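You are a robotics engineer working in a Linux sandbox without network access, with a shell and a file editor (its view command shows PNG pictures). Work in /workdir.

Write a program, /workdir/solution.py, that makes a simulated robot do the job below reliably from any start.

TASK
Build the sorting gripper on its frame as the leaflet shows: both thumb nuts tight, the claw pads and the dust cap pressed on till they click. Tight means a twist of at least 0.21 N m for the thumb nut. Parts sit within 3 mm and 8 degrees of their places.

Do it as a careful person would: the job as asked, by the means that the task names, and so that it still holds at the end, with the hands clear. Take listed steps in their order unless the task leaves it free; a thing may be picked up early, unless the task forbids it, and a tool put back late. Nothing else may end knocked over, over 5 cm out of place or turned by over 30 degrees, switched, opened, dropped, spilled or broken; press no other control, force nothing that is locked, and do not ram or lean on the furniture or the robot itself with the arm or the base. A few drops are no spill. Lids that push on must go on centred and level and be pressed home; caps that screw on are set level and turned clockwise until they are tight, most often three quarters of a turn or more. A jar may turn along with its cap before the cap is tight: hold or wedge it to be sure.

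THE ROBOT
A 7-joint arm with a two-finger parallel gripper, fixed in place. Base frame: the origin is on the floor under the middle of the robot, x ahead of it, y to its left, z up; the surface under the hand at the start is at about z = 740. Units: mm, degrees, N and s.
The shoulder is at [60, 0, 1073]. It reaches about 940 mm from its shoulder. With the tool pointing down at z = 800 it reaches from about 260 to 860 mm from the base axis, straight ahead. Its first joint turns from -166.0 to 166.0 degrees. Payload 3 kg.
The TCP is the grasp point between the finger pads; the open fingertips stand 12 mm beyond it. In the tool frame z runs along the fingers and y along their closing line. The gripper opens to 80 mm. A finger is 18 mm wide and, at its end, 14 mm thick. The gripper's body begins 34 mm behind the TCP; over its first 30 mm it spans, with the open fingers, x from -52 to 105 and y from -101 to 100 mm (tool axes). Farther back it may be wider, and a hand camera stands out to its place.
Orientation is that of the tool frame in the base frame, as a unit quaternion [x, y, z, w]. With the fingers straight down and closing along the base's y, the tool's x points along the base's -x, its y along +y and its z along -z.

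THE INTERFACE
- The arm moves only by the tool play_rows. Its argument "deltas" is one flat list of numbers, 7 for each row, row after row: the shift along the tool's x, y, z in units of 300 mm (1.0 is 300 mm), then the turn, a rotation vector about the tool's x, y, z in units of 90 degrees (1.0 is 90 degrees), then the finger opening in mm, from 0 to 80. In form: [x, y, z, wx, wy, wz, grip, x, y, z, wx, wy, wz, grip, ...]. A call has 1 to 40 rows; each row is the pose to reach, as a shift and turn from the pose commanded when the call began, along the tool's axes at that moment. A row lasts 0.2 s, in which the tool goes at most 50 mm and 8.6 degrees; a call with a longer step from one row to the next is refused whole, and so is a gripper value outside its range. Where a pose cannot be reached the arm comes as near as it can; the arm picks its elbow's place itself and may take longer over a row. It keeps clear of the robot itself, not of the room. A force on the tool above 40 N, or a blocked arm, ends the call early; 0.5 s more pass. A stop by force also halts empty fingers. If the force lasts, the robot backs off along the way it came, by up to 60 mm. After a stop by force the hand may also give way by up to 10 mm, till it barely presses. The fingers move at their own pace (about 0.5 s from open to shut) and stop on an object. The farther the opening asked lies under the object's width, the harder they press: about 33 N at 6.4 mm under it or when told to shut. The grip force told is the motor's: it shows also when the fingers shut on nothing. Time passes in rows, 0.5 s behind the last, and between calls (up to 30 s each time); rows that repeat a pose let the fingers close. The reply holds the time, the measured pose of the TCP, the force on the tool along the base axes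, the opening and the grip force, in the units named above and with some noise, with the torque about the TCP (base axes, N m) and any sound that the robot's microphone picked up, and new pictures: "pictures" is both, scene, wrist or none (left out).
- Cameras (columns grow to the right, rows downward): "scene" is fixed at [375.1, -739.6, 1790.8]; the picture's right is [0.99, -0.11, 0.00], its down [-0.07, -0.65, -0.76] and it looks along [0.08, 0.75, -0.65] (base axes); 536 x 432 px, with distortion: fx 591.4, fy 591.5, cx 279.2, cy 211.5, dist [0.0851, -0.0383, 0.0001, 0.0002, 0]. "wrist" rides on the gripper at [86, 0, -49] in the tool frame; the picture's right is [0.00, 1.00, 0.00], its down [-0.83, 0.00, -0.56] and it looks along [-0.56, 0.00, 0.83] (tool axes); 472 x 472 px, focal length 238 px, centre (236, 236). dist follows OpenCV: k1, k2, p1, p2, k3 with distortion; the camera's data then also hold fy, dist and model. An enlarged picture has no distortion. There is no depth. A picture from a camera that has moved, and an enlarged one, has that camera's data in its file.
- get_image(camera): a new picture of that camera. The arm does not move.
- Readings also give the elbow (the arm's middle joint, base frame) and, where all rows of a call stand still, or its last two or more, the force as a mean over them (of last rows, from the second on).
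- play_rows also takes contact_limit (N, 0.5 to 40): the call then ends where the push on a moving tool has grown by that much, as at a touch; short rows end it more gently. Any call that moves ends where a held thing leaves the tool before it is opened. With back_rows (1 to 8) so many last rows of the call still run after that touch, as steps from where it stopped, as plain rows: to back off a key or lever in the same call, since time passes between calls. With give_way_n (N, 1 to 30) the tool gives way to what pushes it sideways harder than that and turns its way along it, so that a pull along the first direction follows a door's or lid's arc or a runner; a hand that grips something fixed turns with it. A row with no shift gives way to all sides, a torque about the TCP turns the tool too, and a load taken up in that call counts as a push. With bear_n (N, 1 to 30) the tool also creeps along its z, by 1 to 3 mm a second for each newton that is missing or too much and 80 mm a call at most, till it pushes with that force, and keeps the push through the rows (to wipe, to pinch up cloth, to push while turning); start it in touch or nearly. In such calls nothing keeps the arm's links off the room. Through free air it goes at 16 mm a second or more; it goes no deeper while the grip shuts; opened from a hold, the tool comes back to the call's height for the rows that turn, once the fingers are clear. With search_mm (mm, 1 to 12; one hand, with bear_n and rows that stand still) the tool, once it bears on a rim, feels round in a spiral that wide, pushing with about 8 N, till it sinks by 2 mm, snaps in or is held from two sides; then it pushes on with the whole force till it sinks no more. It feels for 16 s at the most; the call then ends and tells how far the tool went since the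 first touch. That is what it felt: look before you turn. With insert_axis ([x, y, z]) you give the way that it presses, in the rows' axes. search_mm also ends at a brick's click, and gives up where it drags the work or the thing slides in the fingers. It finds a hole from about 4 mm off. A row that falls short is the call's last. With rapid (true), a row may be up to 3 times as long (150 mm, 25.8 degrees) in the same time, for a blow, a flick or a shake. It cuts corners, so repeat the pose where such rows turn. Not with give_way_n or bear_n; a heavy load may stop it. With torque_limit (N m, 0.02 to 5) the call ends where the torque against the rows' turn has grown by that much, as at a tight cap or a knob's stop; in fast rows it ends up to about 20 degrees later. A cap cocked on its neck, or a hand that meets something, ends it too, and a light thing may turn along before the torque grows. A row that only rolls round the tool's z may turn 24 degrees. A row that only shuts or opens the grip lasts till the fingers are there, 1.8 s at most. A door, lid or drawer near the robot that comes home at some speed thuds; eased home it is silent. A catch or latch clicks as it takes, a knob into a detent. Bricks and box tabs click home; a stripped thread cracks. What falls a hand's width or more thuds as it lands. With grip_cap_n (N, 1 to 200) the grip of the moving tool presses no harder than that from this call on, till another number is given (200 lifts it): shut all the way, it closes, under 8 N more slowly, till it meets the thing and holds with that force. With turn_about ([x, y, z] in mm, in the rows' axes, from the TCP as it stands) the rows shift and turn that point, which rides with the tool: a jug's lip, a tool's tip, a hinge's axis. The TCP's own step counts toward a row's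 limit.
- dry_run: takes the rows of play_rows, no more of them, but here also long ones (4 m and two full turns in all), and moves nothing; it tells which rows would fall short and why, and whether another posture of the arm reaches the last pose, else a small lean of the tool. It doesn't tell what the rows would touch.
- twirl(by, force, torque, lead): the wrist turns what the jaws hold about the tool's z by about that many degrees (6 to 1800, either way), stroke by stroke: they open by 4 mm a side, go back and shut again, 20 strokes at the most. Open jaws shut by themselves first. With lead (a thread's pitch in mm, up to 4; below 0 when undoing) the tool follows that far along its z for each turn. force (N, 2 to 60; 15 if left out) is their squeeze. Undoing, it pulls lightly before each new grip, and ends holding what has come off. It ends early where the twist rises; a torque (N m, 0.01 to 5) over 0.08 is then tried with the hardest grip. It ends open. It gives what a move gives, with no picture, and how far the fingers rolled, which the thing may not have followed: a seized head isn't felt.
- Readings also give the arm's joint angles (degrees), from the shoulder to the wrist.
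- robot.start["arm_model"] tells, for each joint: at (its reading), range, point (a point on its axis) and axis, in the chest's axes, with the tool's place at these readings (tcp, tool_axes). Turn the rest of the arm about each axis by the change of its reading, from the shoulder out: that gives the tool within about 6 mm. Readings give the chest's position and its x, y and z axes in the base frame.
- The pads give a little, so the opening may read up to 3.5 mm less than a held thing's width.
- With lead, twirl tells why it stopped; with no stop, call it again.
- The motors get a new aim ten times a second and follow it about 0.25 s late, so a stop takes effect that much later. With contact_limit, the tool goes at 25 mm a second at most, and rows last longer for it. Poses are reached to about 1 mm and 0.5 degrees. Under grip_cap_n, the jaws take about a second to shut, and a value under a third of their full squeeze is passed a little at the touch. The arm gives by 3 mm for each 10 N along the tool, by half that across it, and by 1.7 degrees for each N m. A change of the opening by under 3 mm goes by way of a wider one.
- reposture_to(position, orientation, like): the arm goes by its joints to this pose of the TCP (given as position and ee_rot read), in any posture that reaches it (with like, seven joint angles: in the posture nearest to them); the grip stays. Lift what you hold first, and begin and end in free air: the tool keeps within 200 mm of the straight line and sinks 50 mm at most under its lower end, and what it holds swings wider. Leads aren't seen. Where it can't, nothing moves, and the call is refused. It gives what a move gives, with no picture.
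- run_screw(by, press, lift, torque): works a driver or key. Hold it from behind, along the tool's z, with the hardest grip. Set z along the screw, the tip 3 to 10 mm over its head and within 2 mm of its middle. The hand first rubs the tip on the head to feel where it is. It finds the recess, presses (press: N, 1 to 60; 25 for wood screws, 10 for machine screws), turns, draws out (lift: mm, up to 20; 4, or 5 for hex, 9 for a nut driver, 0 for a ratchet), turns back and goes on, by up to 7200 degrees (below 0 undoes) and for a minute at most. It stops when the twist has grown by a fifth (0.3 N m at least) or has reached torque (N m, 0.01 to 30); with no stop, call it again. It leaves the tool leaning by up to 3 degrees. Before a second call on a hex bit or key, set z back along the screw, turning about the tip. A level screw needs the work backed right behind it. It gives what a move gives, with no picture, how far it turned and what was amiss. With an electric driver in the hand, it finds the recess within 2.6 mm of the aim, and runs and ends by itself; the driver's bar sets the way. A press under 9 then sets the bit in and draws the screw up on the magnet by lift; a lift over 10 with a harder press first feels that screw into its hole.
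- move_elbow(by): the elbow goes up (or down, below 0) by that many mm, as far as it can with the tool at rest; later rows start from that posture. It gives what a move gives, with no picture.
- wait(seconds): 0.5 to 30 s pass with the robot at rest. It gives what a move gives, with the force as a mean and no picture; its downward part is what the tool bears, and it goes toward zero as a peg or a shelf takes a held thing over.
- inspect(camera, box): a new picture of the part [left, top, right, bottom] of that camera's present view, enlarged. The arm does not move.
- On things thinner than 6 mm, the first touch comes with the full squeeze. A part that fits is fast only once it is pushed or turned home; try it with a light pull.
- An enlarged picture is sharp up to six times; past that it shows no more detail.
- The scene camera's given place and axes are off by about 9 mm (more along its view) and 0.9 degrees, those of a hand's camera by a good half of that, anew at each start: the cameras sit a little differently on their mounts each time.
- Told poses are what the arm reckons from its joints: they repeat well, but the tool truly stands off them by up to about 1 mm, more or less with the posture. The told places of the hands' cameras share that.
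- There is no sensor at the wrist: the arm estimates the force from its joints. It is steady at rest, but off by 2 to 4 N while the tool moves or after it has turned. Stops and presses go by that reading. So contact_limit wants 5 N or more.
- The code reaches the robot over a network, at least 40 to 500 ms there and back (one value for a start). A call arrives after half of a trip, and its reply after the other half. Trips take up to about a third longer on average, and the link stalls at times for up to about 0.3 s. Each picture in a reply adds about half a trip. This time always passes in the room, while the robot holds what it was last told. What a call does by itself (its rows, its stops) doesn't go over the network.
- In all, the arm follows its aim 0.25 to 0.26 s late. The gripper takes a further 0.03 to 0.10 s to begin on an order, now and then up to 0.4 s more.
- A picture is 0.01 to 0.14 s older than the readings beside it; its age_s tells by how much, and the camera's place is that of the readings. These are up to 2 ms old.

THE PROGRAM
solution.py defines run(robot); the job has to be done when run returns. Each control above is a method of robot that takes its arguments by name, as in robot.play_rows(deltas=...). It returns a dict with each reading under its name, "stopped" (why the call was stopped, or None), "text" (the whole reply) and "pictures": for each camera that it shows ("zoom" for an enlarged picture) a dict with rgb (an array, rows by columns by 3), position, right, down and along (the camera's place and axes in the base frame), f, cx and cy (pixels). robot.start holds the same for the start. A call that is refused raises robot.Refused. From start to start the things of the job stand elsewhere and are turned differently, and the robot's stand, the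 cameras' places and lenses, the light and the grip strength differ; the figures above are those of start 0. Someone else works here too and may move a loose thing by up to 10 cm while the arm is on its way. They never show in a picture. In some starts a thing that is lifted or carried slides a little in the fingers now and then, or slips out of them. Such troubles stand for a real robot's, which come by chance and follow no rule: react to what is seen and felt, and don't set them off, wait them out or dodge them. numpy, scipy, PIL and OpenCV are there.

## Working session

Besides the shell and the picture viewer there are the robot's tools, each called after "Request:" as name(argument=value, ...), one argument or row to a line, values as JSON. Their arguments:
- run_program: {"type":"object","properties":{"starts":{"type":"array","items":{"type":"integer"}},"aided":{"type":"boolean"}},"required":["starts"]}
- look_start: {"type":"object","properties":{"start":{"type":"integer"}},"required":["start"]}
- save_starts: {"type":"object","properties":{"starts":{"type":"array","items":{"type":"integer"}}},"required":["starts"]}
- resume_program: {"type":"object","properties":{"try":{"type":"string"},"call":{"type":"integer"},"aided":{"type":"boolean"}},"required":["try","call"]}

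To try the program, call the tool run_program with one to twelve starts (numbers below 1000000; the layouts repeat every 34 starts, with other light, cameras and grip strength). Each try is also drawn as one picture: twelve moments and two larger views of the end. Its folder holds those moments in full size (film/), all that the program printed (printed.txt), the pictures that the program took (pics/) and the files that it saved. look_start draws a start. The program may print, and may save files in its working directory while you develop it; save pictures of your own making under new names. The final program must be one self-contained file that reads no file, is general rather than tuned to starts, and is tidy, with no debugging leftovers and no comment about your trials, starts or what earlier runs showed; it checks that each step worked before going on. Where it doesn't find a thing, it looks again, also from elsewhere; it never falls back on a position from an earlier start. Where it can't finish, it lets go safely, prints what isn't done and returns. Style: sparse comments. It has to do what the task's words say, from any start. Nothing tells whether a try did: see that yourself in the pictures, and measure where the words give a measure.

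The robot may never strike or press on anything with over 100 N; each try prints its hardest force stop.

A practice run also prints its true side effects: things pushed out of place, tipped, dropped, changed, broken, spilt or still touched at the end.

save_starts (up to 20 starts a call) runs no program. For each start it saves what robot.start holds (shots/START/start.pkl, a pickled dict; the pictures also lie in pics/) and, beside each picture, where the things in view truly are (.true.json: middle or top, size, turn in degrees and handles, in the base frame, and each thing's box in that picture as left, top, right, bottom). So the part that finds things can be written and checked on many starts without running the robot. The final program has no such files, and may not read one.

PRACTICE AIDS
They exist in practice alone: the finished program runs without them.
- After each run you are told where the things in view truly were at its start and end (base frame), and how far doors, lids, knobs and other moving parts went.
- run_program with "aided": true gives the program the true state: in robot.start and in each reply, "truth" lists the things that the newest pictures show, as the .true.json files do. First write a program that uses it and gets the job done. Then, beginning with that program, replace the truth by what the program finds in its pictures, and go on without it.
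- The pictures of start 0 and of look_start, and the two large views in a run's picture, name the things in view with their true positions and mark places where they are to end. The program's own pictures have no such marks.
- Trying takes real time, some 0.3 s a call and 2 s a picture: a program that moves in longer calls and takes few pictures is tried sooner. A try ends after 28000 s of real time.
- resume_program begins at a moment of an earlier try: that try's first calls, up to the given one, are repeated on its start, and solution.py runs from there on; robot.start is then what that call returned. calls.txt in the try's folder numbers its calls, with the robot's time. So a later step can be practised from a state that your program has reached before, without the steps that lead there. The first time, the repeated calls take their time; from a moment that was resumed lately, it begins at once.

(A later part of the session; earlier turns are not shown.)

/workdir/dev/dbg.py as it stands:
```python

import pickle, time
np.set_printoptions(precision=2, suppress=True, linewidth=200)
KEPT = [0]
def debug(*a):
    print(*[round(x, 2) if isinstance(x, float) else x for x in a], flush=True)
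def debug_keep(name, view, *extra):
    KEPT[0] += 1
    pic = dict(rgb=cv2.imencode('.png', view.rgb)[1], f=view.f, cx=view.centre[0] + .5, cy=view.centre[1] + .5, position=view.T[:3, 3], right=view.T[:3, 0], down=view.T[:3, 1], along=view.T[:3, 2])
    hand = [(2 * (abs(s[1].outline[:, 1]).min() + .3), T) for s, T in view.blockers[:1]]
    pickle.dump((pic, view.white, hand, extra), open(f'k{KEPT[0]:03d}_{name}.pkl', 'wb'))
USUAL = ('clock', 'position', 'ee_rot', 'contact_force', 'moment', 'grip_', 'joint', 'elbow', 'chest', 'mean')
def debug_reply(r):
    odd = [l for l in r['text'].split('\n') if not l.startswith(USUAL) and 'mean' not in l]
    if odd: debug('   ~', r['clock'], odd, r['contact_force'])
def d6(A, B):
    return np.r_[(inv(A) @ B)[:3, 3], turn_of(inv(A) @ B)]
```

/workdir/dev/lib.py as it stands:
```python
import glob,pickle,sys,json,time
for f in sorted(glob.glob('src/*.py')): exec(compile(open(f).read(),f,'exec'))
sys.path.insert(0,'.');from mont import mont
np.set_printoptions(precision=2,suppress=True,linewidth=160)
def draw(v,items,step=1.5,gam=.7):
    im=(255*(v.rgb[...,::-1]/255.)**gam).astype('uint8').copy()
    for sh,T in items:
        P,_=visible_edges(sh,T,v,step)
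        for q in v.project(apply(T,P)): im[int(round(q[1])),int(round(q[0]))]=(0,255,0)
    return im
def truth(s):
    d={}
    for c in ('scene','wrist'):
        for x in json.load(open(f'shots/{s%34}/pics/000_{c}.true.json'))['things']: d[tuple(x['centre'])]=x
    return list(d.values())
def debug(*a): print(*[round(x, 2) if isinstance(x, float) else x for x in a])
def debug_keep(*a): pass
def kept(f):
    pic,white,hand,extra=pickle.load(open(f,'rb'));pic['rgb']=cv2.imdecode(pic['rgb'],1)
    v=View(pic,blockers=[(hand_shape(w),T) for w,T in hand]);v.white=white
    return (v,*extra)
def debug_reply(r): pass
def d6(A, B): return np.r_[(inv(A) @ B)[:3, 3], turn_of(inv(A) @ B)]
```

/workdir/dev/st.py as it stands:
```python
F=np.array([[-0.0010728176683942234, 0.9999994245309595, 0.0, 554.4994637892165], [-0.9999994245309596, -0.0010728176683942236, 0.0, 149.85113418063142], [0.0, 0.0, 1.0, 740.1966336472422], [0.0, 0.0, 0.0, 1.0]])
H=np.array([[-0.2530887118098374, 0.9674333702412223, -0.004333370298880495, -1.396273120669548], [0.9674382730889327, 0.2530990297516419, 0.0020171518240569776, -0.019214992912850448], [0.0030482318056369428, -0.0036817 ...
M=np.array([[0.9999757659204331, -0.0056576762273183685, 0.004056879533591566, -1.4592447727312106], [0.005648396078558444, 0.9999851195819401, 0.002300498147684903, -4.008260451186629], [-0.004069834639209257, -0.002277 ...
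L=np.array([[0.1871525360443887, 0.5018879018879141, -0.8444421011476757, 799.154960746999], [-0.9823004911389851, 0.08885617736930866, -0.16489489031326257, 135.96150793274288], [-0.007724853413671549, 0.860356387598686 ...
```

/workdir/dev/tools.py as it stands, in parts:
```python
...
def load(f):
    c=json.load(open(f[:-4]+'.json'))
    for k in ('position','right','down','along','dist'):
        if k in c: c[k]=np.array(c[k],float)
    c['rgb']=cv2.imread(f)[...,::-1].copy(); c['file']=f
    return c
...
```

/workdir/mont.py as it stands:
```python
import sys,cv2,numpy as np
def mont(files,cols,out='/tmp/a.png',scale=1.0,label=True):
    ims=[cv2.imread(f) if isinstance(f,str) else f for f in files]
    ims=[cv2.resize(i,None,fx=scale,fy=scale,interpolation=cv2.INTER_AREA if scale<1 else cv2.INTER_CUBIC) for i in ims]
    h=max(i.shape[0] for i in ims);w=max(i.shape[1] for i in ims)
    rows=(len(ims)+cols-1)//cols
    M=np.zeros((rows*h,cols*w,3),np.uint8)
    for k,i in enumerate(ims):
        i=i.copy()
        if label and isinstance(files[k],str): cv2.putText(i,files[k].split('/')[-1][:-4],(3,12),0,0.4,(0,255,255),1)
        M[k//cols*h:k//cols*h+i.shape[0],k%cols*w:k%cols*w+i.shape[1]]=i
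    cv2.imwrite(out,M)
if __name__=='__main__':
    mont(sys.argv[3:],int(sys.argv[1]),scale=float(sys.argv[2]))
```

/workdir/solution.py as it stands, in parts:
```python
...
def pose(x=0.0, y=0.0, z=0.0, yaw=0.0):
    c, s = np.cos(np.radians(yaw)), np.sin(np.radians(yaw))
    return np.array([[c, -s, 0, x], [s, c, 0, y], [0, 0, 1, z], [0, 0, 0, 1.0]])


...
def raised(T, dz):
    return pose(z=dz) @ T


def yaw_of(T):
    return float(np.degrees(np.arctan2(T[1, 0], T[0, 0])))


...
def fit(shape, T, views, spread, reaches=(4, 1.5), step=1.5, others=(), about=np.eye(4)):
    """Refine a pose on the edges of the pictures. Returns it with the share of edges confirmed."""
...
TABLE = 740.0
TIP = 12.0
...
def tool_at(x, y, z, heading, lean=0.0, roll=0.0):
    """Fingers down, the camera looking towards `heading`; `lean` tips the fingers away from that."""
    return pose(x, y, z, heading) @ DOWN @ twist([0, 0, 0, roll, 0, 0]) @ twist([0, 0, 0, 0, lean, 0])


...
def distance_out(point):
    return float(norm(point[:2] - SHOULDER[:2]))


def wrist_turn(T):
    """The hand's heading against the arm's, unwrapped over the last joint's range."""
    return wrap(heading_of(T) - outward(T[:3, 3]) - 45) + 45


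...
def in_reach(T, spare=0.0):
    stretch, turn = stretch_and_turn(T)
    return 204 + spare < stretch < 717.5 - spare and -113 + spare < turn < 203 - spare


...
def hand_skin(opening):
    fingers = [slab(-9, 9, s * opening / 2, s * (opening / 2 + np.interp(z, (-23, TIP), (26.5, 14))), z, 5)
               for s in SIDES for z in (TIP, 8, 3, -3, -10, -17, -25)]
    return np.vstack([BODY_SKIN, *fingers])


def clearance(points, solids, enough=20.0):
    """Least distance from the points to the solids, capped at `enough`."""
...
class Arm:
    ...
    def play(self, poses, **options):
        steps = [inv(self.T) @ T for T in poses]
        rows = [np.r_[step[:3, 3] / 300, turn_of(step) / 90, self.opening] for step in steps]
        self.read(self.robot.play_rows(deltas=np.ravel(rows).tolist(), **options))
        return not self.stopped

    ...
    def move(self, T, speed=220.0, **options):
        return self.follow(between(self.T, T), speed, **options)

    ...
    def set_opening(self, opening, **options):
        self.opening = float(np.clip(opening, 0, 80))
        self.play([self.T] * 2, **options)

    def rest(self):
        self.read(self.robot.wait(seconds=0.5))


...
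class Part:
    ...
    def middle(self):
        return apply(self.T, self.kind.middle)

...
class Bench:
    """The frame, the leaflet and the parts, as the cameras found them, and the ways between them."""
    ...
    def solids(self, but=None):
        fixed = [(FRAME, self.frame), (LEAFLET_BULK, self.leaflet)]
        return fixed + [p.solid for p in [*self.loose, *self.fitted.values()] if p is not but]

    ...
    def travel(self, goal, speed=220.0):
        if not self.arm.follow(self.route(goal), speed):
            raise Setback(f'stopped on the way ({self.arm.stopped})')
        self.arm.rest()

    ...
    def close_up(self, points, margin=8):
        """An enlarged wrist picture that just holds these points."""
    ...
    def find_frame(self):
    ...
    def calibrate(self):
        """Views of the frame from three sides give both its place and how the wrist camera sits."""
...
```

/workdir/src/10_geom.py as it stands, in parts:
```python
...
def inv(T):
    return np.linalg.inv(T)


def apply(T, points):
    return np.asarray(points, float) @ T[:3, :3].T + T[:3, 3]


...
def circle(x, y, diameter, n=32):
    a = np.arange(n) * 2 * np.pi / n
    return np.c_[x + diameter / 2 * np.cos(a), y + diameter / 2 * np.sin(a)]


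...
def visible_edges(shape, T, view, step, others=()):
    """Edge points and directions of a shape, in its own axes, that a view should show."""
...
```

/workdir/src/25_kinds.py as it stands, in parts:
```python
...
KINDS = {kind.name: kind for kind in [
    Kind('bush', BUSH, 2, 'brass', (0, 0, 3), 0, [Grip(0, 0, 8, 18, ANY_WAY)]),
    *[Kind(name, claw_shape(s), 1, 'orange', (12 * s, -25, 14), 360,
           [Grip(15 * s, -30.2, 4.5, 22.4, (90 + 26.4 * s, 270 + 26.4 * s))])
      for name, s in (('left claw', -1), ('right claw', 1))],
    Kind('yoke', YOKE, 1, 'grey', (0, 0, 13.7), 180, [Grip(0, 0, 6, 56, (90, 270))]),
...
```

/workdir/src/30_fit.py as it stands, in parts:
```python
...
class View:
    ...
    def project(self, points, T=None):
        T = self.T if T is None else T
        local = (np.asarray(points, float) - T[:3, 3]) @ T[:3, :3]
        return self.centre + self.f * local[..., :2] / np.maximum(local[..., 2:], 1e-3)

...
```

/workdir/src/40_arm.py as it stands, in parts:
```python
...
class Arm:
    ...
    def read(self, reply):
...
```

View /tmp/a.png

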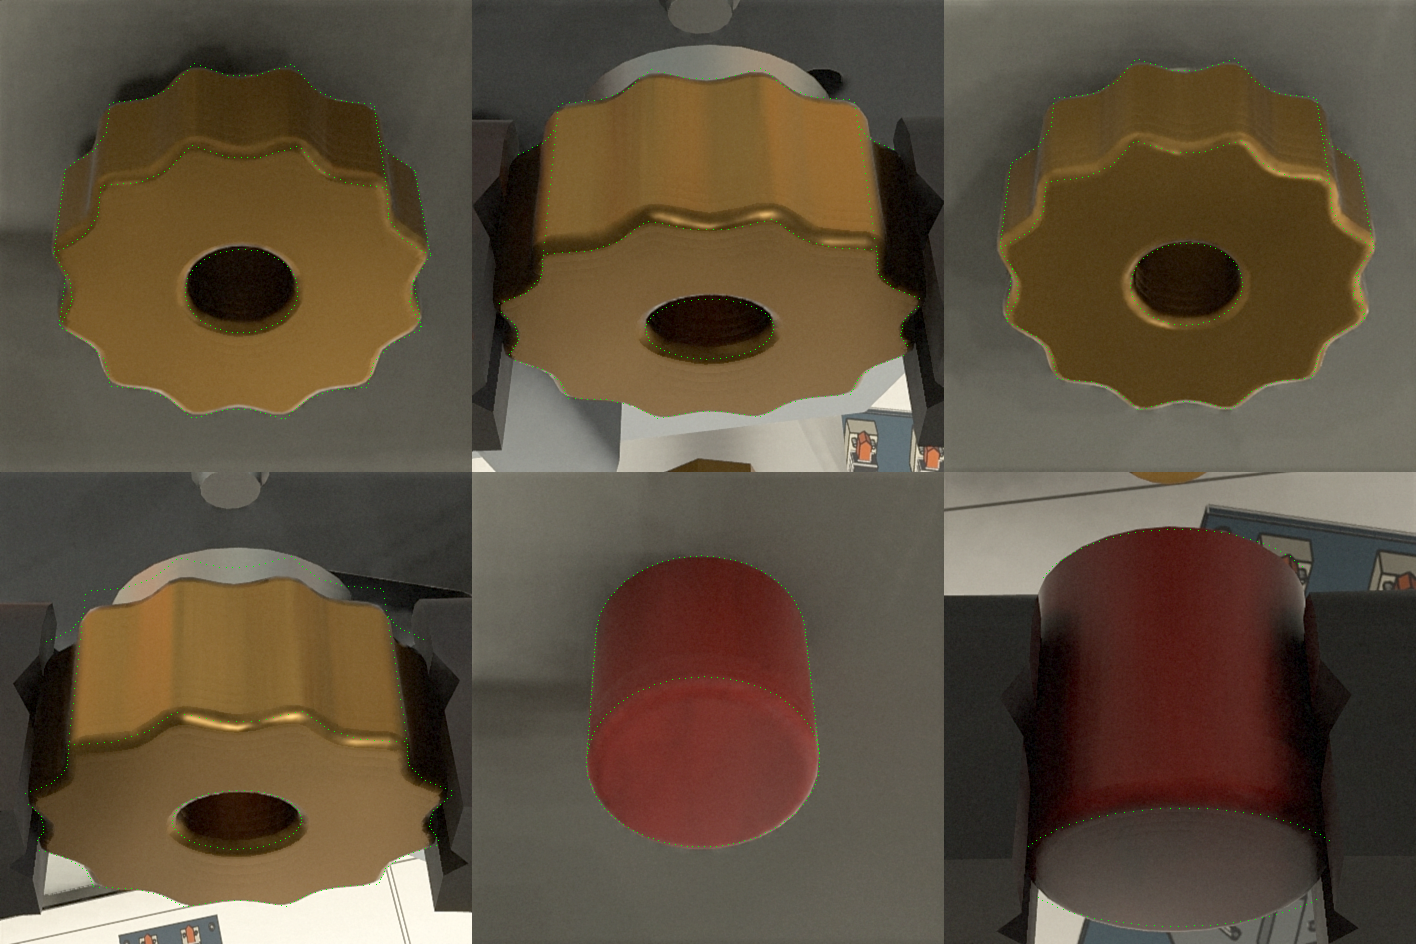

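Request:
resume_program(
  try="009_start22",
  call=251,
)

```text
start 22: the program ran to its end; ended at 656 s after 26 calls; force stops 0; side effects: none; picture: runs/011_start22/film.png
truly, at the start (base frame, mm): flanged bush middle [685.0, 378.0, 749.0], turned -89.0 degrees; left claw middle [463.0, 328.0, 755.0], turned -75.0 degrees; drive link middle [743.0, -72.0, 745.0], turned 89.0 degrees; post spacer middle [405.0, 512.0, 749.0], turned 110.0 degrees; flanged bush middle [648.0, -116.0, 749.0], turned -42.0 degrees; right claw middle [531.0, -1.0, 755.0], turned -67.0 degrees; drive link middle [577.0, -130.0, 745.0], turned -119.0 degrees; post spacer middle [607.0, 317.0, 749.0], turned 77.0 degrees; drive yoke middle [376.0, -7.0, 755.0], turned -72.0 degrees; cover plate middle [556.0, 489.0, 754.0], turned -90.0 degrees; claw pad middle [473.0, -178.0, 749.0], turned -62.0 degrees; thumb nut middle [557.0, -223.0, 748.0], turned -40.0 degrees; claw pad middle [496.0, -283.0, 749.0], turned 31.0 degrees; thumb nut middle [692.0, -20.0, 748.0], turned 88.0 degrees; dust cap middle [704.0, -92.0, 748.0], turned -16.0 degrees
truly, at the end (base frame, mm): left claw middle [494.0, 202.0, 784.0], turned -90.0 degrees; drive link middle [617.0, 194.0, 788.0], turned -50.0 degrees; post spacer middle [555.0, 110.0, 792.0], turned 42.0 degrees; right claw middle [493.0, 98.0, 784.0], turned -90.0 degrees; drive link middle [616.0, 105.0, 788.0], turned -131.0 degrees; post spacer middle [555.0, 190.0, 792.0], turned 36.0 degrees; drive yoke middle [639.0, 149.0, 784.0], turned -92.0 degrees; cover plate middle [609.0, 150.0, 815.0], turned -90.0 degrees; claw pad middle [473.0, -178.0, 749.0], turned -62.0 degrees; thumb nut middle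 [557.0, -223.0, 748.0], turned -40.0 degrees; claw pad middle [496.0, -283.0, 749.0], turned 31.0 degrees; thumb nut middle [555.0, 190.0, 815.0], turned 162.0 degrees; dust cap middle [704.0, -92.0, 748.0], turned -16.0 degrees; leaflet middle [902.0, 156.0, 873.0], turned -80.0 degrees
t axes': [[1.0, 0.0, 0.0], [0.0, 1.0, 0.0], [0.0, 0.0, 1.0]], 'fingers rolled': 940.0, 'strokes': 6}
   ~ 615.9 ['fingers rolled: 900.0', 'strokes: 6'] [-13.7, -4.4, -2.9]
twirl 615.9 [-0.18  0.2   1.76] 222.6 [-13.7  -4.4  -2.9] [0.47, -1.83, 0.27] 47.8
clock: 615.9
position: [554.6, 189.9, 822.3]
ee_rot: [0.85, 0.527, 0.001, 0.003]
contact_force: [-13.7, -4.4, -2.9]
mean force: [-12.66, -3.93, -2.92]
moment: [0.47, -1.83, 0.27]
grip_width: 47.8
grip_force: 0.0
joint angles: [54.4, 26.1, -31.0, 130.1, 26.7, 29.6, 118.9]
elbow: [213.1, 140.0, 1325.9]
chest position: [-0.2, -0.1, 1073.1]
chest axes: [[1.0, 0.0, 0.0], [0.0, 1.0, 0.0], [0.0, 0.0, 1.0]]
fingers rolled: 900.0
strokes: 6 {'stopped': None, 'clock': 615.9, 'position': [554.6, 189.9, 822.3], 'ee_rot': [0.85, 0.527, 0.001, 0.003], 'contact_force': [-13.7, -4.4, -2.9], 'mean force': [-12.66, -3.93, -2.92], 'moment': [0.47, -1.83, 0.27], 'grip_width': 47.8, 'grip_force': 0.0, 'joint angles': [54.4, 26.1, -31.0, 130.1, 26.7, 29.6, 118.9], 'elbow': [213.1, 140.0, 1325.9], 'chest position': [-0.2, -0.1, 1073.1], 'chest axes': [[1.0, 0.0, 0.0], [0.0, 1.0, 0.0], [0.0, 0.0, 1.0]], 'fingers rolled': 900.0, 'strokes': 6}
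   ~ 652.8 ['fingers rolled: 209.0', 'strokes: 4', 'stopped: the twist at the wrist rose to the torque asked for'] [-2.5, -1.9, 0.2]
twirl 652.8 [0.26 0.17 1.36] 63.2 [-2.5 -1.9  0.2] [0.12, -0.4, -0.01] 48.0
clock: 652.8
position: [554.7, 189.9, 821.9]
ee_rot: [-0.67, 0.742, -0.003, -0.002]
contact_force: [-2.5, -1.9, 0.2]
mean force: [-2.55, -1.46, 0.15]
moment: [0.12, -0.4, -0.01]
grip_width: 48.0
grip_force: 0.1
joint angles: [10.4, 22.5, 9.8, 130.9, -9.1, 27.3, -56.6]
elbow: [250.0, 49.0, 1334.0]
chest position: [-0.2, -0.1, 1073.1]
chest axes: [[1.0, 0.0, 0.0], [0.0, 1.0, 0.0], [0.0, 0.0, 1.0]]
fingers rolled: 209.0
strokes: 4
stopped: the twist at the wrist rose to the torque asked for {'stopped': 'the twist at the wrist rose to the torque asked for', 'clock': 652.8, 'position': [554.7, 189.9, 821.9], 'ee_rot': [-0.67, 0.742, -0.003, -0.002], 'contact_force': [-2.5, -1.9, 0.2], 'mean force': [-2.55, -1.46, 0.15], 'moment': [0.12, -0.4, -0.01], 'grip_width': 48.0, 'grip_force': 0.1, 'joint angles': [10.4, 22.5, 9.8, 130.9, -9.1, 27.3, -56.6], 'elbow': [250.0, 49.0, 1334.0], 'chest position': [-0.2, -0.1, 1073.1], 'chest axes': [[1.0, 0.0, 0.0], [0.0, 1.0, 0.0], [0.0, 0.0, 1.0]], 'fingers rolled': 209.0, 'strokes': 4}
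   seen 0.7 [ 0.11 -0.54 -0.29  0.18  0.08  1.67] [-0.28  0.27  1.06]
```

```bash
cd /workdir && grep -E "^(start|above|in|bear|on|pull|stay|twirl|   )" runs/011_start22/printed.txt | cut -c1-220; cat runs/011_start22/calls.txt | tail -8; python3 mont.py 4 0.7 runs/011_start22/pics/*zoom.png $(ls runs/011_start22/pics/*wrist.png | tail -1)
```

```text
   ~ 457.9 ['taken'] [-2.8, -1.7, -2.9]
start 457.9 [-0.58 -0.14 25.16] -36.0 [-2.8 -1.7 -2.9] [0.09, -0.38, 0.0] 30.6
above 466.2 [-0.02 -0.1  16.56] 84.3 [ 6.6  1.1 -1.3] [-0.02, 0.94, -0.06] 30.6
   ~ 468.2 ["stopped in row 6: the force on the tool changed by as much as was asked; the commanded pose now lies on the row's line, as far along as the tool got"] [-1.2, -1.2, 3.2]
in 469.6 [-0.42  0.2   8.56] 84.2 [-0.5 -0.4  1.9] [0.05, -0.29, -0.02] 30.6
bear 471.6 [-0.42  0.2   8.56] 84.2 [-2.2 -1.   7.4] [0.1, -0.25, 0.01] 30.6
   seen 0.72 [ 0.4  -1.47 -0.55  0.3  -0.28  0.35] [-1.89 -0.16  8.01]
on 473.8 [-0.39  0.33  8.36] 54.3 [-1.6  1.6  3.6] [0.03, -0.26, -0.13] 30.6
on 475.3 [-0.3   0.45  8.26] 24.1 [-4.9  0.6  5.6] [-0.06, -0.58, -0.02] 30.6
on 476.9 [-0.3   0.43  8.16] -5.6 [-4.9 -2.4  6.8] [0.24, -0.67, 0.2] 30.6
on 478.6 [-0.21  0.43  8.06] -35.5 [-9.5 -3.7  5.4] [0.09, -1.09, 0.05] 30.6
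on 480.2 [0.04 0.57 7.86] -65.6 [-13.4  -4.1   6.8] [0.11, -1.28, 0.32] 30.6
on 481.7 [0.12 0.48 7.76] -95.7 [-15.8  -4.6   6.7] [0.26, -1.71, 0.2] 30.6
   seen 0.78 [ 0.34 -1.51 -0.45 -0.17 -0.14  0.21] [1.6  0.85 7.3 ]
pull 485.2 [0.12 0.48 7.76] -95.7 [-12.8  -2.8  -3. ] [0.32, -1.82, 0.25] 30.6
pull 488.0 [0.12 0.48 7.86] -95.7 [ -9.4  -2.1 -11.9] [0.44, -1.83, 0.27] 30.6
stay 489.4 [0.12 0.48 7.86] -95.7 [ -9.6  -2.  -11.7] [0.42, -1.86, 0.27] 30.6
   ~ 551.7 ['fingers rolled: 940.0', 'strokes: 6'] [-11.5, -4.0, -3.0]
twirl 551.7 [-0.76  0.5   5.06] 223.5 [-11.5  -4.   -3. ] [0.29, -1.47, 0.17] 47.8
   ~ 615.9 ['fingers rolled: 900.0', 'strokes: 6'] [-13.7, -4.4, -2.9]
twirl 615.9 [-0.18  0.2   1.76] 222.6 [-13.7  -4.4  -2.9] [0.47, -1.83, 0.27] 47.8
   ~ 652.8 ['fingers rolled: 209.0', 'strokes: 4', 'stopped: the twist at the wrist rose to the torque asked for'] [-2.5, -1.9, 0.2]
twirl 652.8 [0.26 0.17 1.36] 63.2 [-2.5 -1.9  0.2] [0.12, -0.4, -0.01] 48.0
   seen 0.7 [ 0.11 -0.54 -0.29  0.18  0.08  1.67] [-0.28  0.27  1.06]
270 488.0 s wait
271 489.4 s play_rows
272 551.7 s twirl
273 615.9 s twirl
274 652.8 s twirl
275 653.3 s inspect
276 655.3 s play_rows
277 655.9 s get_image
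```

View /tmp/a.png

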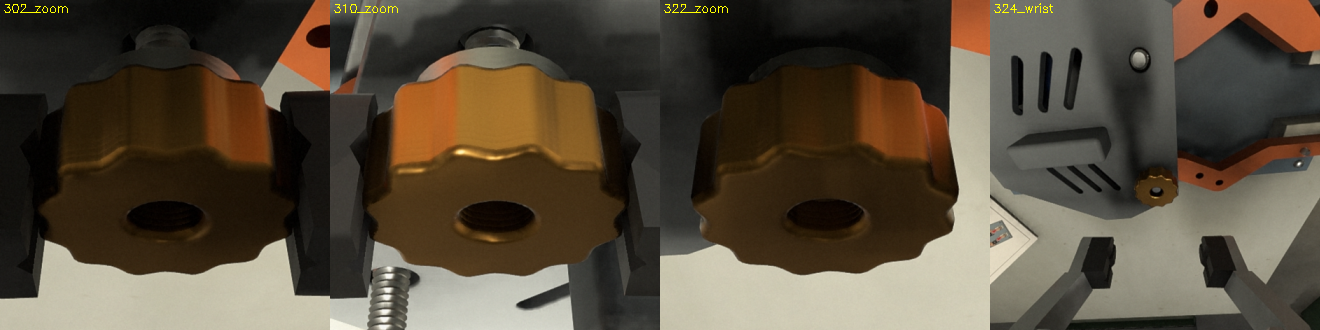

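```bash
cd /workdir && python3 -c "
import json
d=json.load(open('shots/22/pics/000_scene.true.json'))
for x in d['things'][:30:4]: print(x)
print([k for k in d])
"
cat > dev/t10.py <<'E'
exec(open('dev/lib.py').read())
ims=[]
for f in sys.argv[1:]:
    v,name,T,aT,G=kept(f)
    im=draw(v,[(KINDS[name].shape,T)],.5)
    P,_=visible_edges(KINDS[name].shape,aT@inv(G),v,.5)
    for q in v.project(apply(aT@inv(G),P)): cv2.circle(im,(int(round(q[0])),int(round(q[1]))),1,(255,0,255),-1)
    ims.append(im)
mont(ims,4,scale=.75)
E
python3 dev/t10.py runs/009_start22/k0{03,11,15,19,23,27,31,39,43,47,51,59}*.pkl
```

```text
{'name': 'flanged bush', 'centre': [685.0, 378.0, 749.0], 'size': [32.0, 32.0, 18.0], 'yaw': -89.0, 'tilt': 0, 'foot_top_z': [740.0, 758.0], 'box': [141, 224, 156, 239]}
{'name': 'flanged bush', 'centre': [648.0, -116.0, 749.0], 'size': [32.0, 32.0, 18.0], 'yaw': -42.0, 'tilt': 0, 'foot_top_z': [740.0, 758.0], 'box': [338, 149, 351, 162]}
{'name': 'drive yoke', 'centre': [376.0, -7.0, 755.0], 'size': [56.0, 24.0, 30.0], 'yaw': -72.0, 'tilt': 0, 'foot_top_z': [740.0, 770.0], 'box': [376, 229, 401, 257]}
{'name': 'claw pad', 'centre': [496.0, -283.0, 749.0], 'size': [29.0, 36.0, 19.0], 'yaw': 31.0, 'tilt': 0, 'foot_top_z': [740.0, 759.0], 'box': [433, 153, 450, 170]}
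['time_s', 'things']
```

View /tmp/a.png

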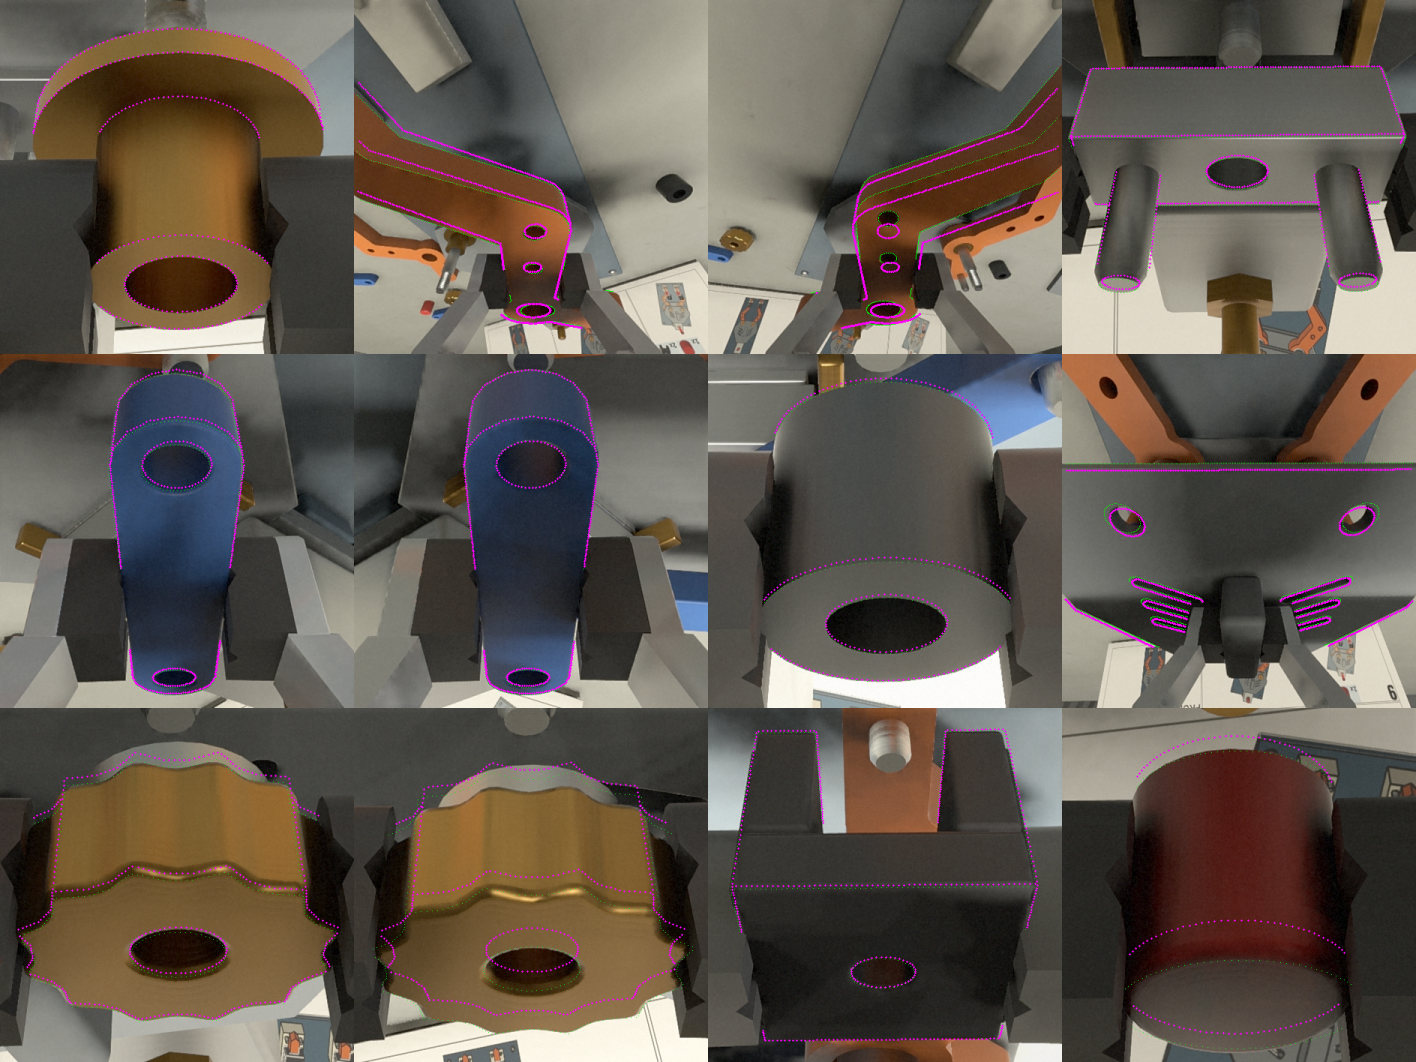

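```bash
cd /workdir && sed -n '1,/^def run/p' dev/m2.py | head -n -1 > dev/m4.py && cat >> dev/m4.py <<'E'
def run(robot):
    b=Bench(robot);a=b.arm
    if robot.start['clock']>10:
        b.frame=F;b.mount=M;b.leaflet=L
        def st(tag): debug(tag,a.reply['clock'],a.T[2,3].round(2),round(wrist_turn(a.T),1),a.force,a.reply['moment'],a.width,a.reply['grip_force'])
        for i in range(3):
            a.play([a.T@pose(yaw=2)]);st('free')
        a.set_opening(0);st('shut')
        for i in range(8):
            a.play([a.T@pose(yaw=2)]);st('turn')
            if a.reply['moment'][2]>.6: break
        a.set_opening(40)
        for tq in (.4,.7,1.0,1.5):
            a.read(robot.twirl(by=180,force=20,torque=tq,lead=1.5));st('twirl %s'%tq)
        return
    b.find_frame();b.calibrate()
    for x in robot.start['truth']:
        for k in KINDS.values():
            if x['name'].endswith(k.name) or x['name'].startswith(k.name): b.loose.append(Part(k,pose(*x['centre'][:2],TABLE,x['yaw'])@pose(*-k.middle[:2])))
    for name in ('bush','left claw','cover','spacer','yoke','link','nut','pad','cap'):
        kind=KINDS[name];g=kind.grips[0]
        part=min((p for p in b.loose if p.kind is kind),key=lambda p:abs(distance_out(p.middle)-520))
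        hs=[h for h in g.headings if all(clearance(apply(part.T@tool_at(g.x,g.y,g.tip+TIP,h+k),hand_skin(g.width+14)),b.solids(part),10)>4 for k in(0,180))]
        h=min(hs,key=lambda h:abs(wrist_turn(part.T@tool_at(g.x,g.y,g.tip+TIP,h))+45))
        a.opening=g.width+14
        for k in (0,180):
            G=tool_at(g.x,g.y,g.tip+TIP,h+k)
            if not in_reach(part.T@G,2): debug('skip',name);continue
            b.travel(raised(part.T@G,45+.4*kind.radius))
            v=b.close_up(part.skin);T,sc=fit(kind.shape,part.T,[v],(8,8,0,0,0,10),(4,2,1),kind.step,b.solids(part));debug(name,sc,d6(part.T,T))
            if not kind.period: T=pose(*T[:3,3],yaw_of(part.T))
            part.T=T;debug_keep(name[-4:],v,name,T)
            for dz in (20,0):
                a.move(raised(T@G,dz),50);a.rest();debug_keep(name[-4:],b.close_up(part.skin),name,T)
            a.move(raised(T@G,50))
E
cat src/*.py dev/dbg.py dev/st.py dev/m4.py > solution.py
```

```text
(no output)
```

Request:
resume_program(
  try="011_start22",
  call=274,
)

```text
start 22: the program ran to its end; ended at 732 s after 17 calls; force stops 0; side effects: none; picture: runs/012_start22/film.png
truly, at the start (base frame, mm): flanged bush middle [685.0, 378.0, 749.0], turned -89.0 degrees; left claw middle [463.0, 328.0, 755.0], turned -75.0 degrees; drive link middle [743.0, -72.0, 745.0], turned 89.0 degrees; post spacer middle [405.0, 512.0, 749.0], turned 110.0 degrees; flanged bush middle [648.0, -116.0, 749.0], turned -42.0 degrees; right claw middle [531.0, -1.0, 755.0], turned -67.0 degrees; drive link middle [577.0, -130.0, 745.0], turned -119.0 degrees; post spacer middle [607.0, 317.0, 749.0], turned 77.0 degrees; drive yoke middle [376.0, -7.0, 755.0], turned -72.0 degrees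; cover plate middle [556.0, 489.0, 754.0], turned -90.0 degrees; claw pad middle [473.0, -178.0, 749.0], turned -62.0 degrees; thumb nut middle [557.0, -223.0, 748.0], turned -40.0 degrees; claw pad middle [496.0, -283.0, 749.0], turned 31.0 degrees; thumb nut middle [692.0, -20.0, 748.0], turned 88.0 degrees; dust cap middle [704.0, -92.0, 748.0], turned -16.0 degrees
truly, at the end (base frame, mm): left claw middle [494.0, 202.0, 784.0], turned -90.0 degrees; drive link middle [617.0, 194.0, 788.0], turned -50.0 degrees; post spacer middle [555.0, 110.0, 792.0], turned 42.0 degrees; right claw middle [493.0, 98.0, 784.0], turned -90.0 degrees; drive yoke middle [639.0, 149.0, 784.0], turned -92.0 degrees; cover plate middle [609.0, 150.0, 815.0], turned -90.0 degrees; claw pad middle [473.0, -178.0, 749.0], turned -62.0 degrees; thumb nut middle [557.0, -223.0, 748.0], turned -40.0 degrees; claw pad middle [496.0, -283.0, 749.0], turned 31.0 degrees; thumb nut middle [555.0, 190.0, 815.0], turned 148.0 degrees; dust cap middle [704.0, -92.0, 748.0], turned -16.0 degrees; leaflet middle [902.0, 156.0, 873.0], turned -80.0 degrees
   ~ 652.8 ['fingers rolled: 209.0', 'strokes: 4', 'stopped: the twist at the wrist rose to the torque asked for'] [-2.5, -1.9, 0.2]
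free 654.0 821.8 61.5 [-3.5 -0.3 -1.1] [0.01, -0.51, 0.05] 48.0 0.1
free 655.3 821.8 59.6 [-2.6 -1.5 -0.1] [0.05, -0.5, 0.02] 48.0 0.2
free 656.6 821.7 57.2 [-3.   0.5 -0.5] [-0.07, -0.53, -0.05] 48.0 0.0
shut 658.1 821.8 57.3 [-2.1 -0.5 -0.2] [-0.02, -0.51, -0.14] 31.2 44.7
turn 659.2 821.8 55.8 [-1.9 -2.3 -1.2] [0.04, -0.25, 0.17] 31.2 45.1
turn 660.3 821.8 54.0 [-3.1 -0.8 -0.1] [-0.07, -0.57, 0.4] 31.2 44.7
turn 661.4 821.8 52.1 [-1.7 -1.6  0.3] [-0.17, -0.44, 0.25] 31.2 45.1
turn 662.5 821.8 50.0 [-3.2 -1.9  0.9] [-0.08, -0.51, 0.59] 31.2 45.1
turn 663.7 821.8 48.4 [-4.6 -0.6  1.7] [0.18, -0.48, 0.41] 31.2 45.3
turn 664.8 821.7 46.0 [-0.3  2.6 -0.3] [-0.3, -0.53, 0.26] 31.2 44.5
turn 665.9 821.7 44.3 [-1.4  1.1 -0.6] [-0.26, -0.33, 0.49] 31.2 44.9
turn 667.1 821.6 41.9 [-3.2 -0.6 -0.1] [-0.06, -0.96, 0.42] 31.4 45.5
   ~ 678.7 ['fingers rolled: 180.0', 'strokes: 2'] [-12.5, -4.2, -2.8]
twirl 0.4 678.7 823.1 221.8 [-12.5  -4.2  -2.8] [0.29, -1.86, 0.2] 48.6 0.0
   ~ 696.5 ['fingers rolled: 180.0', 'strokes: 2'] [-12.9, -2.4, -3.6]
twirl 0.7 696.5 824.6 221.5 [-12.9  -2.4  -3.6] [0.04, -1.69, 0.25] 48.6 0.1
   ~ 714.3 ['fingers rolled: 180.0', 'strokes: 2'] [-11.8, -4.7, -2.9]
twirl 1.0 714.3 825.5 222.1 [-11.8  -4.7  -2.9] [0.37, -1.7, 0.26] 48.4 0.0
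   ~ 732.0 ['fingers rolled: 180.0', 'strokes: 2'] [-12.1, -4.5, -3.3]
twirl 1.5 732.0 827.6 221.6 [-12.1  -4.5  -3.3] [0.3, -1.76, 0.28] 48.4 0.0
```

Request:
run_program(
  starts=[22],
  aided=true,
)

```text
start 22: the program ran to its end; ended at 366 s after 210 calls; force stops 0; side effects: none; picture: runs/013_start22/film.png
truly, at the start (base frame, mm): flanged bush middle [685.0, 378.0, 749.0], turned -89.0 degrees; left claw middle [463.0, 328.0, 755.0], turned -75.0 degrees; drive link middle [743.0, -72.0, 745.0], turned 89.0 degrees; post spacer middle [405.0, 512.0, 749.0], turned 110.0 degrees; flanged bush middle [648.0, -116.0, 749.0], turned -42.0 degrees; right claw middle [531.0, -1.0, 755.0], turned -67.0 degrees; drive link middle [577.0, -130.0, 745.0], turned -119.0 degrees; post spacer middle [607.0, 317.0, 749.0], turned 77.0 degrees; drive yoke middle [376.0, -7.0, 755.0], turned -72.0 degrees; cover plate middle [556.0, 489.0, 754.0], turned -90.0 degrees; claw pad middle [473.0, -178.0, 749.0], turned -62.0 degrees; thumb nut middle [557.0, -223.0, 748.0], turned -40.0 degrees; claw pad middle [496.0, -283.0, 749.0], turned 31.0 degrees; thumb nut middle [692.0, -20.0, 748.0], turned 88.0 degrees; dust cap middle [704.0, -92.0, 748.0], turned -16.0 degrees
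truly, at the end (base frame, mm): flanged bush middle [685.0, 378.0, 749.0], turned -89.0 degrees; left claw middle [463.0, 328.0, 755.0], turned -75.0 degrees; drive link middle [743.0, -72.0, 745.0], turned 89.0 degrees; post spacer middle [405.0, 512.0, 749.0], turned 110.0 degrees; flanged bush middle [648.0, -116.0, 749.0], turned -42.0 degrees; right claw middle [531.0, -1.0, 755.0], turned -67.0 degrees; drive link middle [577.0, -130.0, 745.0], turned -119.0 degrees; post spacer middle [607.0, 317.0, 749.0], turned 77.0 degrees; drive yoke middle [376.0, -7.0, 755.0], turned -72.0 degrees; cover plate middle [556.0, 489.0, 754.0], turned -90.0 degrees; claw pad middle [473.0, -178.0, 749.0], turned -62.0 degrees; thumb nut middle [557.0, -223.0, 748.0], turned -40.0 degrees; claw pad middle [496.0, -283.0, 749.0], turned 31.0 degrees; thumb nut middle [692.0, -20.0, 748.0], turned 88.0 degrees; dust cap middle [704.0, -92.0, 748.0], turned -16.0 degrees; leaflet middle [902.0, 156.0, 873.0], turned -80.0 degrees
leaflet 0.74 [ 1.93 -5.93 -0.06] 0.61
calibrated 0.78 [555.07 150.03 740.  ] -89.94 [-1.52 -3.99 11.45] [-0.13  0.24  0.26]
bush 0.86 [-0.58 -0.11  0.    0.    0.    1.93]
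bush 0.84 [ 0.1  -0.16  0.    0.    0.   -0.68]
left claw 0.88 [ 0.63 -0.17  0.    0.    0.   -0.38]
left claw 0.84 [-0.14  0.36  0.    0.    0.    0.05]
cover 0.78 [0.25 0.31 0.   0.   0.   0.3 ]
cover 0.74 [ 0.05 -0.74  0.    0.    0.    0.09]
spacer 0.92 [-0.26 -0.13  0.    0.    0.    6.29]
spacer 0.9 [-0.1  -0.06  0.    0.    0.    5.13]
yoke 0.85 [0.05 0.28 0.   0.   0.   0.05]
yoke 0.86 [ 0.23 -0.4   0.    0.    0.   -0.59]
link 0.88 [ 0.09 -0.53  0.    0.    0.   -0.15]
link 0.91 [0.23 0.33 0.   0.   0.   0.06]
nut 0.75 [0.   0.12 0.   0.   0.   0.36]
nut 0.78 [-0.64  0.26  0.    0.    0.    0.32]
pad 0.8 [0.72 0.31 0.   0.   0.   0.17]
pad 0.81 [ 0.04 -0.14  0.    0.    0.    0.79]
cap 0.87 [-0.24 -0.23  0.    0.    0.   -3.07]
cap 0.9 [0.11 0.02 0.   0.   0.   5.67]
```

```bash
cd /workdir && cat > dev/t11.py <<'E'
exec(open('dev/lib.py').read())
groups={}
for f in sorted(glob.glob('runs/013_start22/k*.pkl'))[1:]:
    v,name,T=kept(f);groups.setdefault(name,[]).append((v,T))
ims=[]
for name,g in groups.items():
    k=KINDS[name];views=[v for v,_ in g]
    T,sc=fit(k.shape,g[-1][1],views,(3,3,1,0,0,3),(3,1.5,1),k.step)
    print(name,round(sc,2),'z',round(T[2,3]-TABLE,2))
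    for v in views:
        tool=v.blockers[0][1];G=inv(T)@tool;G[:3,3]=[k.grips[0].x,k.grips[0].y,0]
        A,s=fit(k.shape,T,[v],(3,3,3,0,0,2),(3,1.5,1),k.step,about=G)
        B,s2=fit(k.shape,T,[v],(3,3,3,0,4,2),(3,1.5,1),k.step,about=G)
        print('    ',round(s,2),d6(T@G,A@G)[[0,1,2,5]],d6(T@G,B@G)[[0,2,4]])
    if name in sys.argv: ims+=[draw(v,[(k.shape,T)],.5) for v in (views[0],views[2],views[5])]
if ims: mont(ims,3)
print({x['name']:x['size'] for x in truth(22)})
E
python3 dev/t11.py nut cap cover
```

```text
bush 0.86 z 0.12
     0.87 [-0.06  0.15  0.43 -0.81] [-0.04  0.44  0.11]
     0.87 [-0.42 -0.03  0.24 -0.42] [-0.39  0.23  0.11]
     0.93 [-0.55 -0.1   0.25  0.25] [-0.5   0.24  0.14]
     0.84 [-0.1  -0.01  0.17 -0.26] [-0.06  0.16  0.2 ]
     0.9 [-0.24 -0.06  0.11 -0.97] [-0.17  0.09  0.22]
     0.91 [-0.12  0.09  0.14  0.24] [-0.04  0.12  0.2 ]
left claw 0.81 z -0.04
     0.89 [-0.02 -0.12  0.3   0.04] [-0.02  0.29  0.  ]
     0.88 [-0.35 -0.06  0.3  -0.04] [-0.4   0.34 -0.09]
     0.91 [-0.12  0.01  0.09 -0.06] [-0.17  0.12 -0.05]
     0.84 [ 0.11 -0.15  0.02  0.01] [ 0.2  -0.12  0.23]
     0.78 [ 0.16  0.18 -0.02 -0.14] [ 0.24 -0.03  0.37]
     0.8 [-0.44 -0.08 -0.03 -0.13] [-0.22 -0.15  0.32]
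cover 0.75 z 0.65
     0.83 [-0.21  0.18  0.22 -0.06] [-0.2   0.19  0.06]
     0.83 [-0.07 -0.14 -0.01 -0.03] [-0.07 -0.01 -0.  ]
     0.85 [-0.02  0.04 -0.01  0.04] [-0.04  0.01 -0.06]
     0.74 [-0.14 -0.04  0.3  -0.03] [-0.33  0.73 -0.32]
     0.77 [-0.21  0.15  0.36  0.02] [-0.2   0.34  0.06]
     0.77 [-0.54  0.07 -0.12  0.04] [-0.51 -0.14  0.07]
spacer 0.88 z 0.04
     0.92 [-0.47  0.09  0.49  2.18] [-0.49  0.49 -0.09]
     0.93 [-0.18 -0.14  0.12  0.22] [-0.22  0.14 -0.08]
     0.94 [-0.21 -0.11  0.14  0.87] [-0.19  0.13  0.03]
     0.9 [-0.26  0.02  0.42  2.31] [-0.22  0.42  0.16]
     0.9 [-0.51 -0.06 -0.   -0.2 ] [-0.45 -0.02  0.22]
     0.91 [-0.23 -0.15  0.18  1.29] [-0.1   0.14  0.29]
yoke 0.83 z 0.19
     0.85 [-0.37  0.12  0.28 -0.13] [-0.42  0.27 -0.28]
     0.88 [-0.29  0.07  0.32  0.27] [-0.4   0.33 -0.45]
     0.89 [-0.43 -0.06  0.29  0.02] [-0.38  0.29  0.17]
     0.86 [-0.24  0.12  0.38  0.43] [-0.21  0.39  0.16]
     0.88 [-0.26  0.12  0.07  0.25] [-0.15  0.06  0.45]
     0.81 [-0.4  -0.11  0.06  0.08] [-0.3   0.07  0.36]
link 0.84 z -0.19
     0.89 [-0.08 -0.11  0.16  0.09] [ 0.17 -0.19  0.34]
     0.9 [-0.34  0.07  0.23  0.05] [-0.14  0.06  0.17]
     0.9 [-0.44 -0.26  0.31  0.04] [-0.26  0.2   0.14]
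     0.91 [-0.05 -0.22  0.03  0.01] [ 0.11 -0.21  0.25]
     0.9 [ 0.06 -0.22 -0.   -0.03] [-0.15  0.19 -0.21]
     0.9 [-0.06  0.16 -0.06  0.06] [-0.24  0.05 -0.13]
nut 0.71 z 0.14
     0.77 [-1.27  0.15  1.22  0.13] [-0.82  0.91  0.78]
     0.77 [-1.    0.03  0.6   0.1 ] [-0.61  0.41  0.51]
     0.7 [-0.07 -0.03  0.06  0.  ] [ 0.16 -0.02  0.23]
     0.78 [-0.32 -0.12  0.2  -0.34] [ 0.1  -0.07  0.82]
     0.72 [-0.66 -0.01  0.43 -0.42] [-0.2   0.31 -1.59]
     0.67 [-1.32  0.06  0.46 -0.  ] [ 0.86 -0.11 -1.39]
pad 0.8 z 0.17
     0.8 [ 0.28  0.   -0.1   0.77] [ 0.6  -0.39  1.15]
     0.84 [ 0.62 -0.16 -0.42  0.46] [ 0.79 -0.6   0.95]
     0.86 [-0.05 -0.19  0.1   0.36] [ 0.29 -0.01  0.6 ]
     0.83 [ 0.71 -0.11 -0.54 -0.02] [ 0.74 -0.58 -0.  ]
     0.8 [ 0.45 -0.12 -0.35  0.42] [ 0.8  -0.58  1.  ]
     0.87 [ 0.38 -0.16 -0.3   0.34] [ 0.58 -0.35  0.33]
cap 0.82 z -0.06
     0.87 [-0.19  0.1   0.19 -1.01] [-0.27  0.12 -0.74]
     0.82 [ 0.34 -0.01 -0.32  0.34] [ 0.16 -0.35 -1.33]
     0.81 [ 0.8  -0.26 -0.39 -2.54] [ 0.64 -0.34 -0.5 ]
     0.9 [-0.44 -0.12  0.49  0.23] [-0.37  0.51  0.43]
     0.88 [-0.39  0.03  0.4  -0.39] [-0.49  0.4  -0.48]
     0.8 [ 0.14  0.04 -0.24  1.97] [-0.48 -0.09 -2.03]
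{'flanged bush': [32.0, 32.0, 18.0], 'left claw': [61.0, 223.0, 30.0], 'drive link': [87.0, 18.0, 10.0], 'post spacer': [23.0, 23.0, 17.0], 'right claw': [61.0, 223.0, 30.0], 'drive yoke': [56.0, 24.0, 30.0], 'cover plate': [170.0, 142.0, 28.0], 'claw pad': [29.0, 36.0, 19.0], 'thumb nut': [32.0, 32.0, 16.0], 'dust cap': [19.0, 19.0, 17.0]}
```

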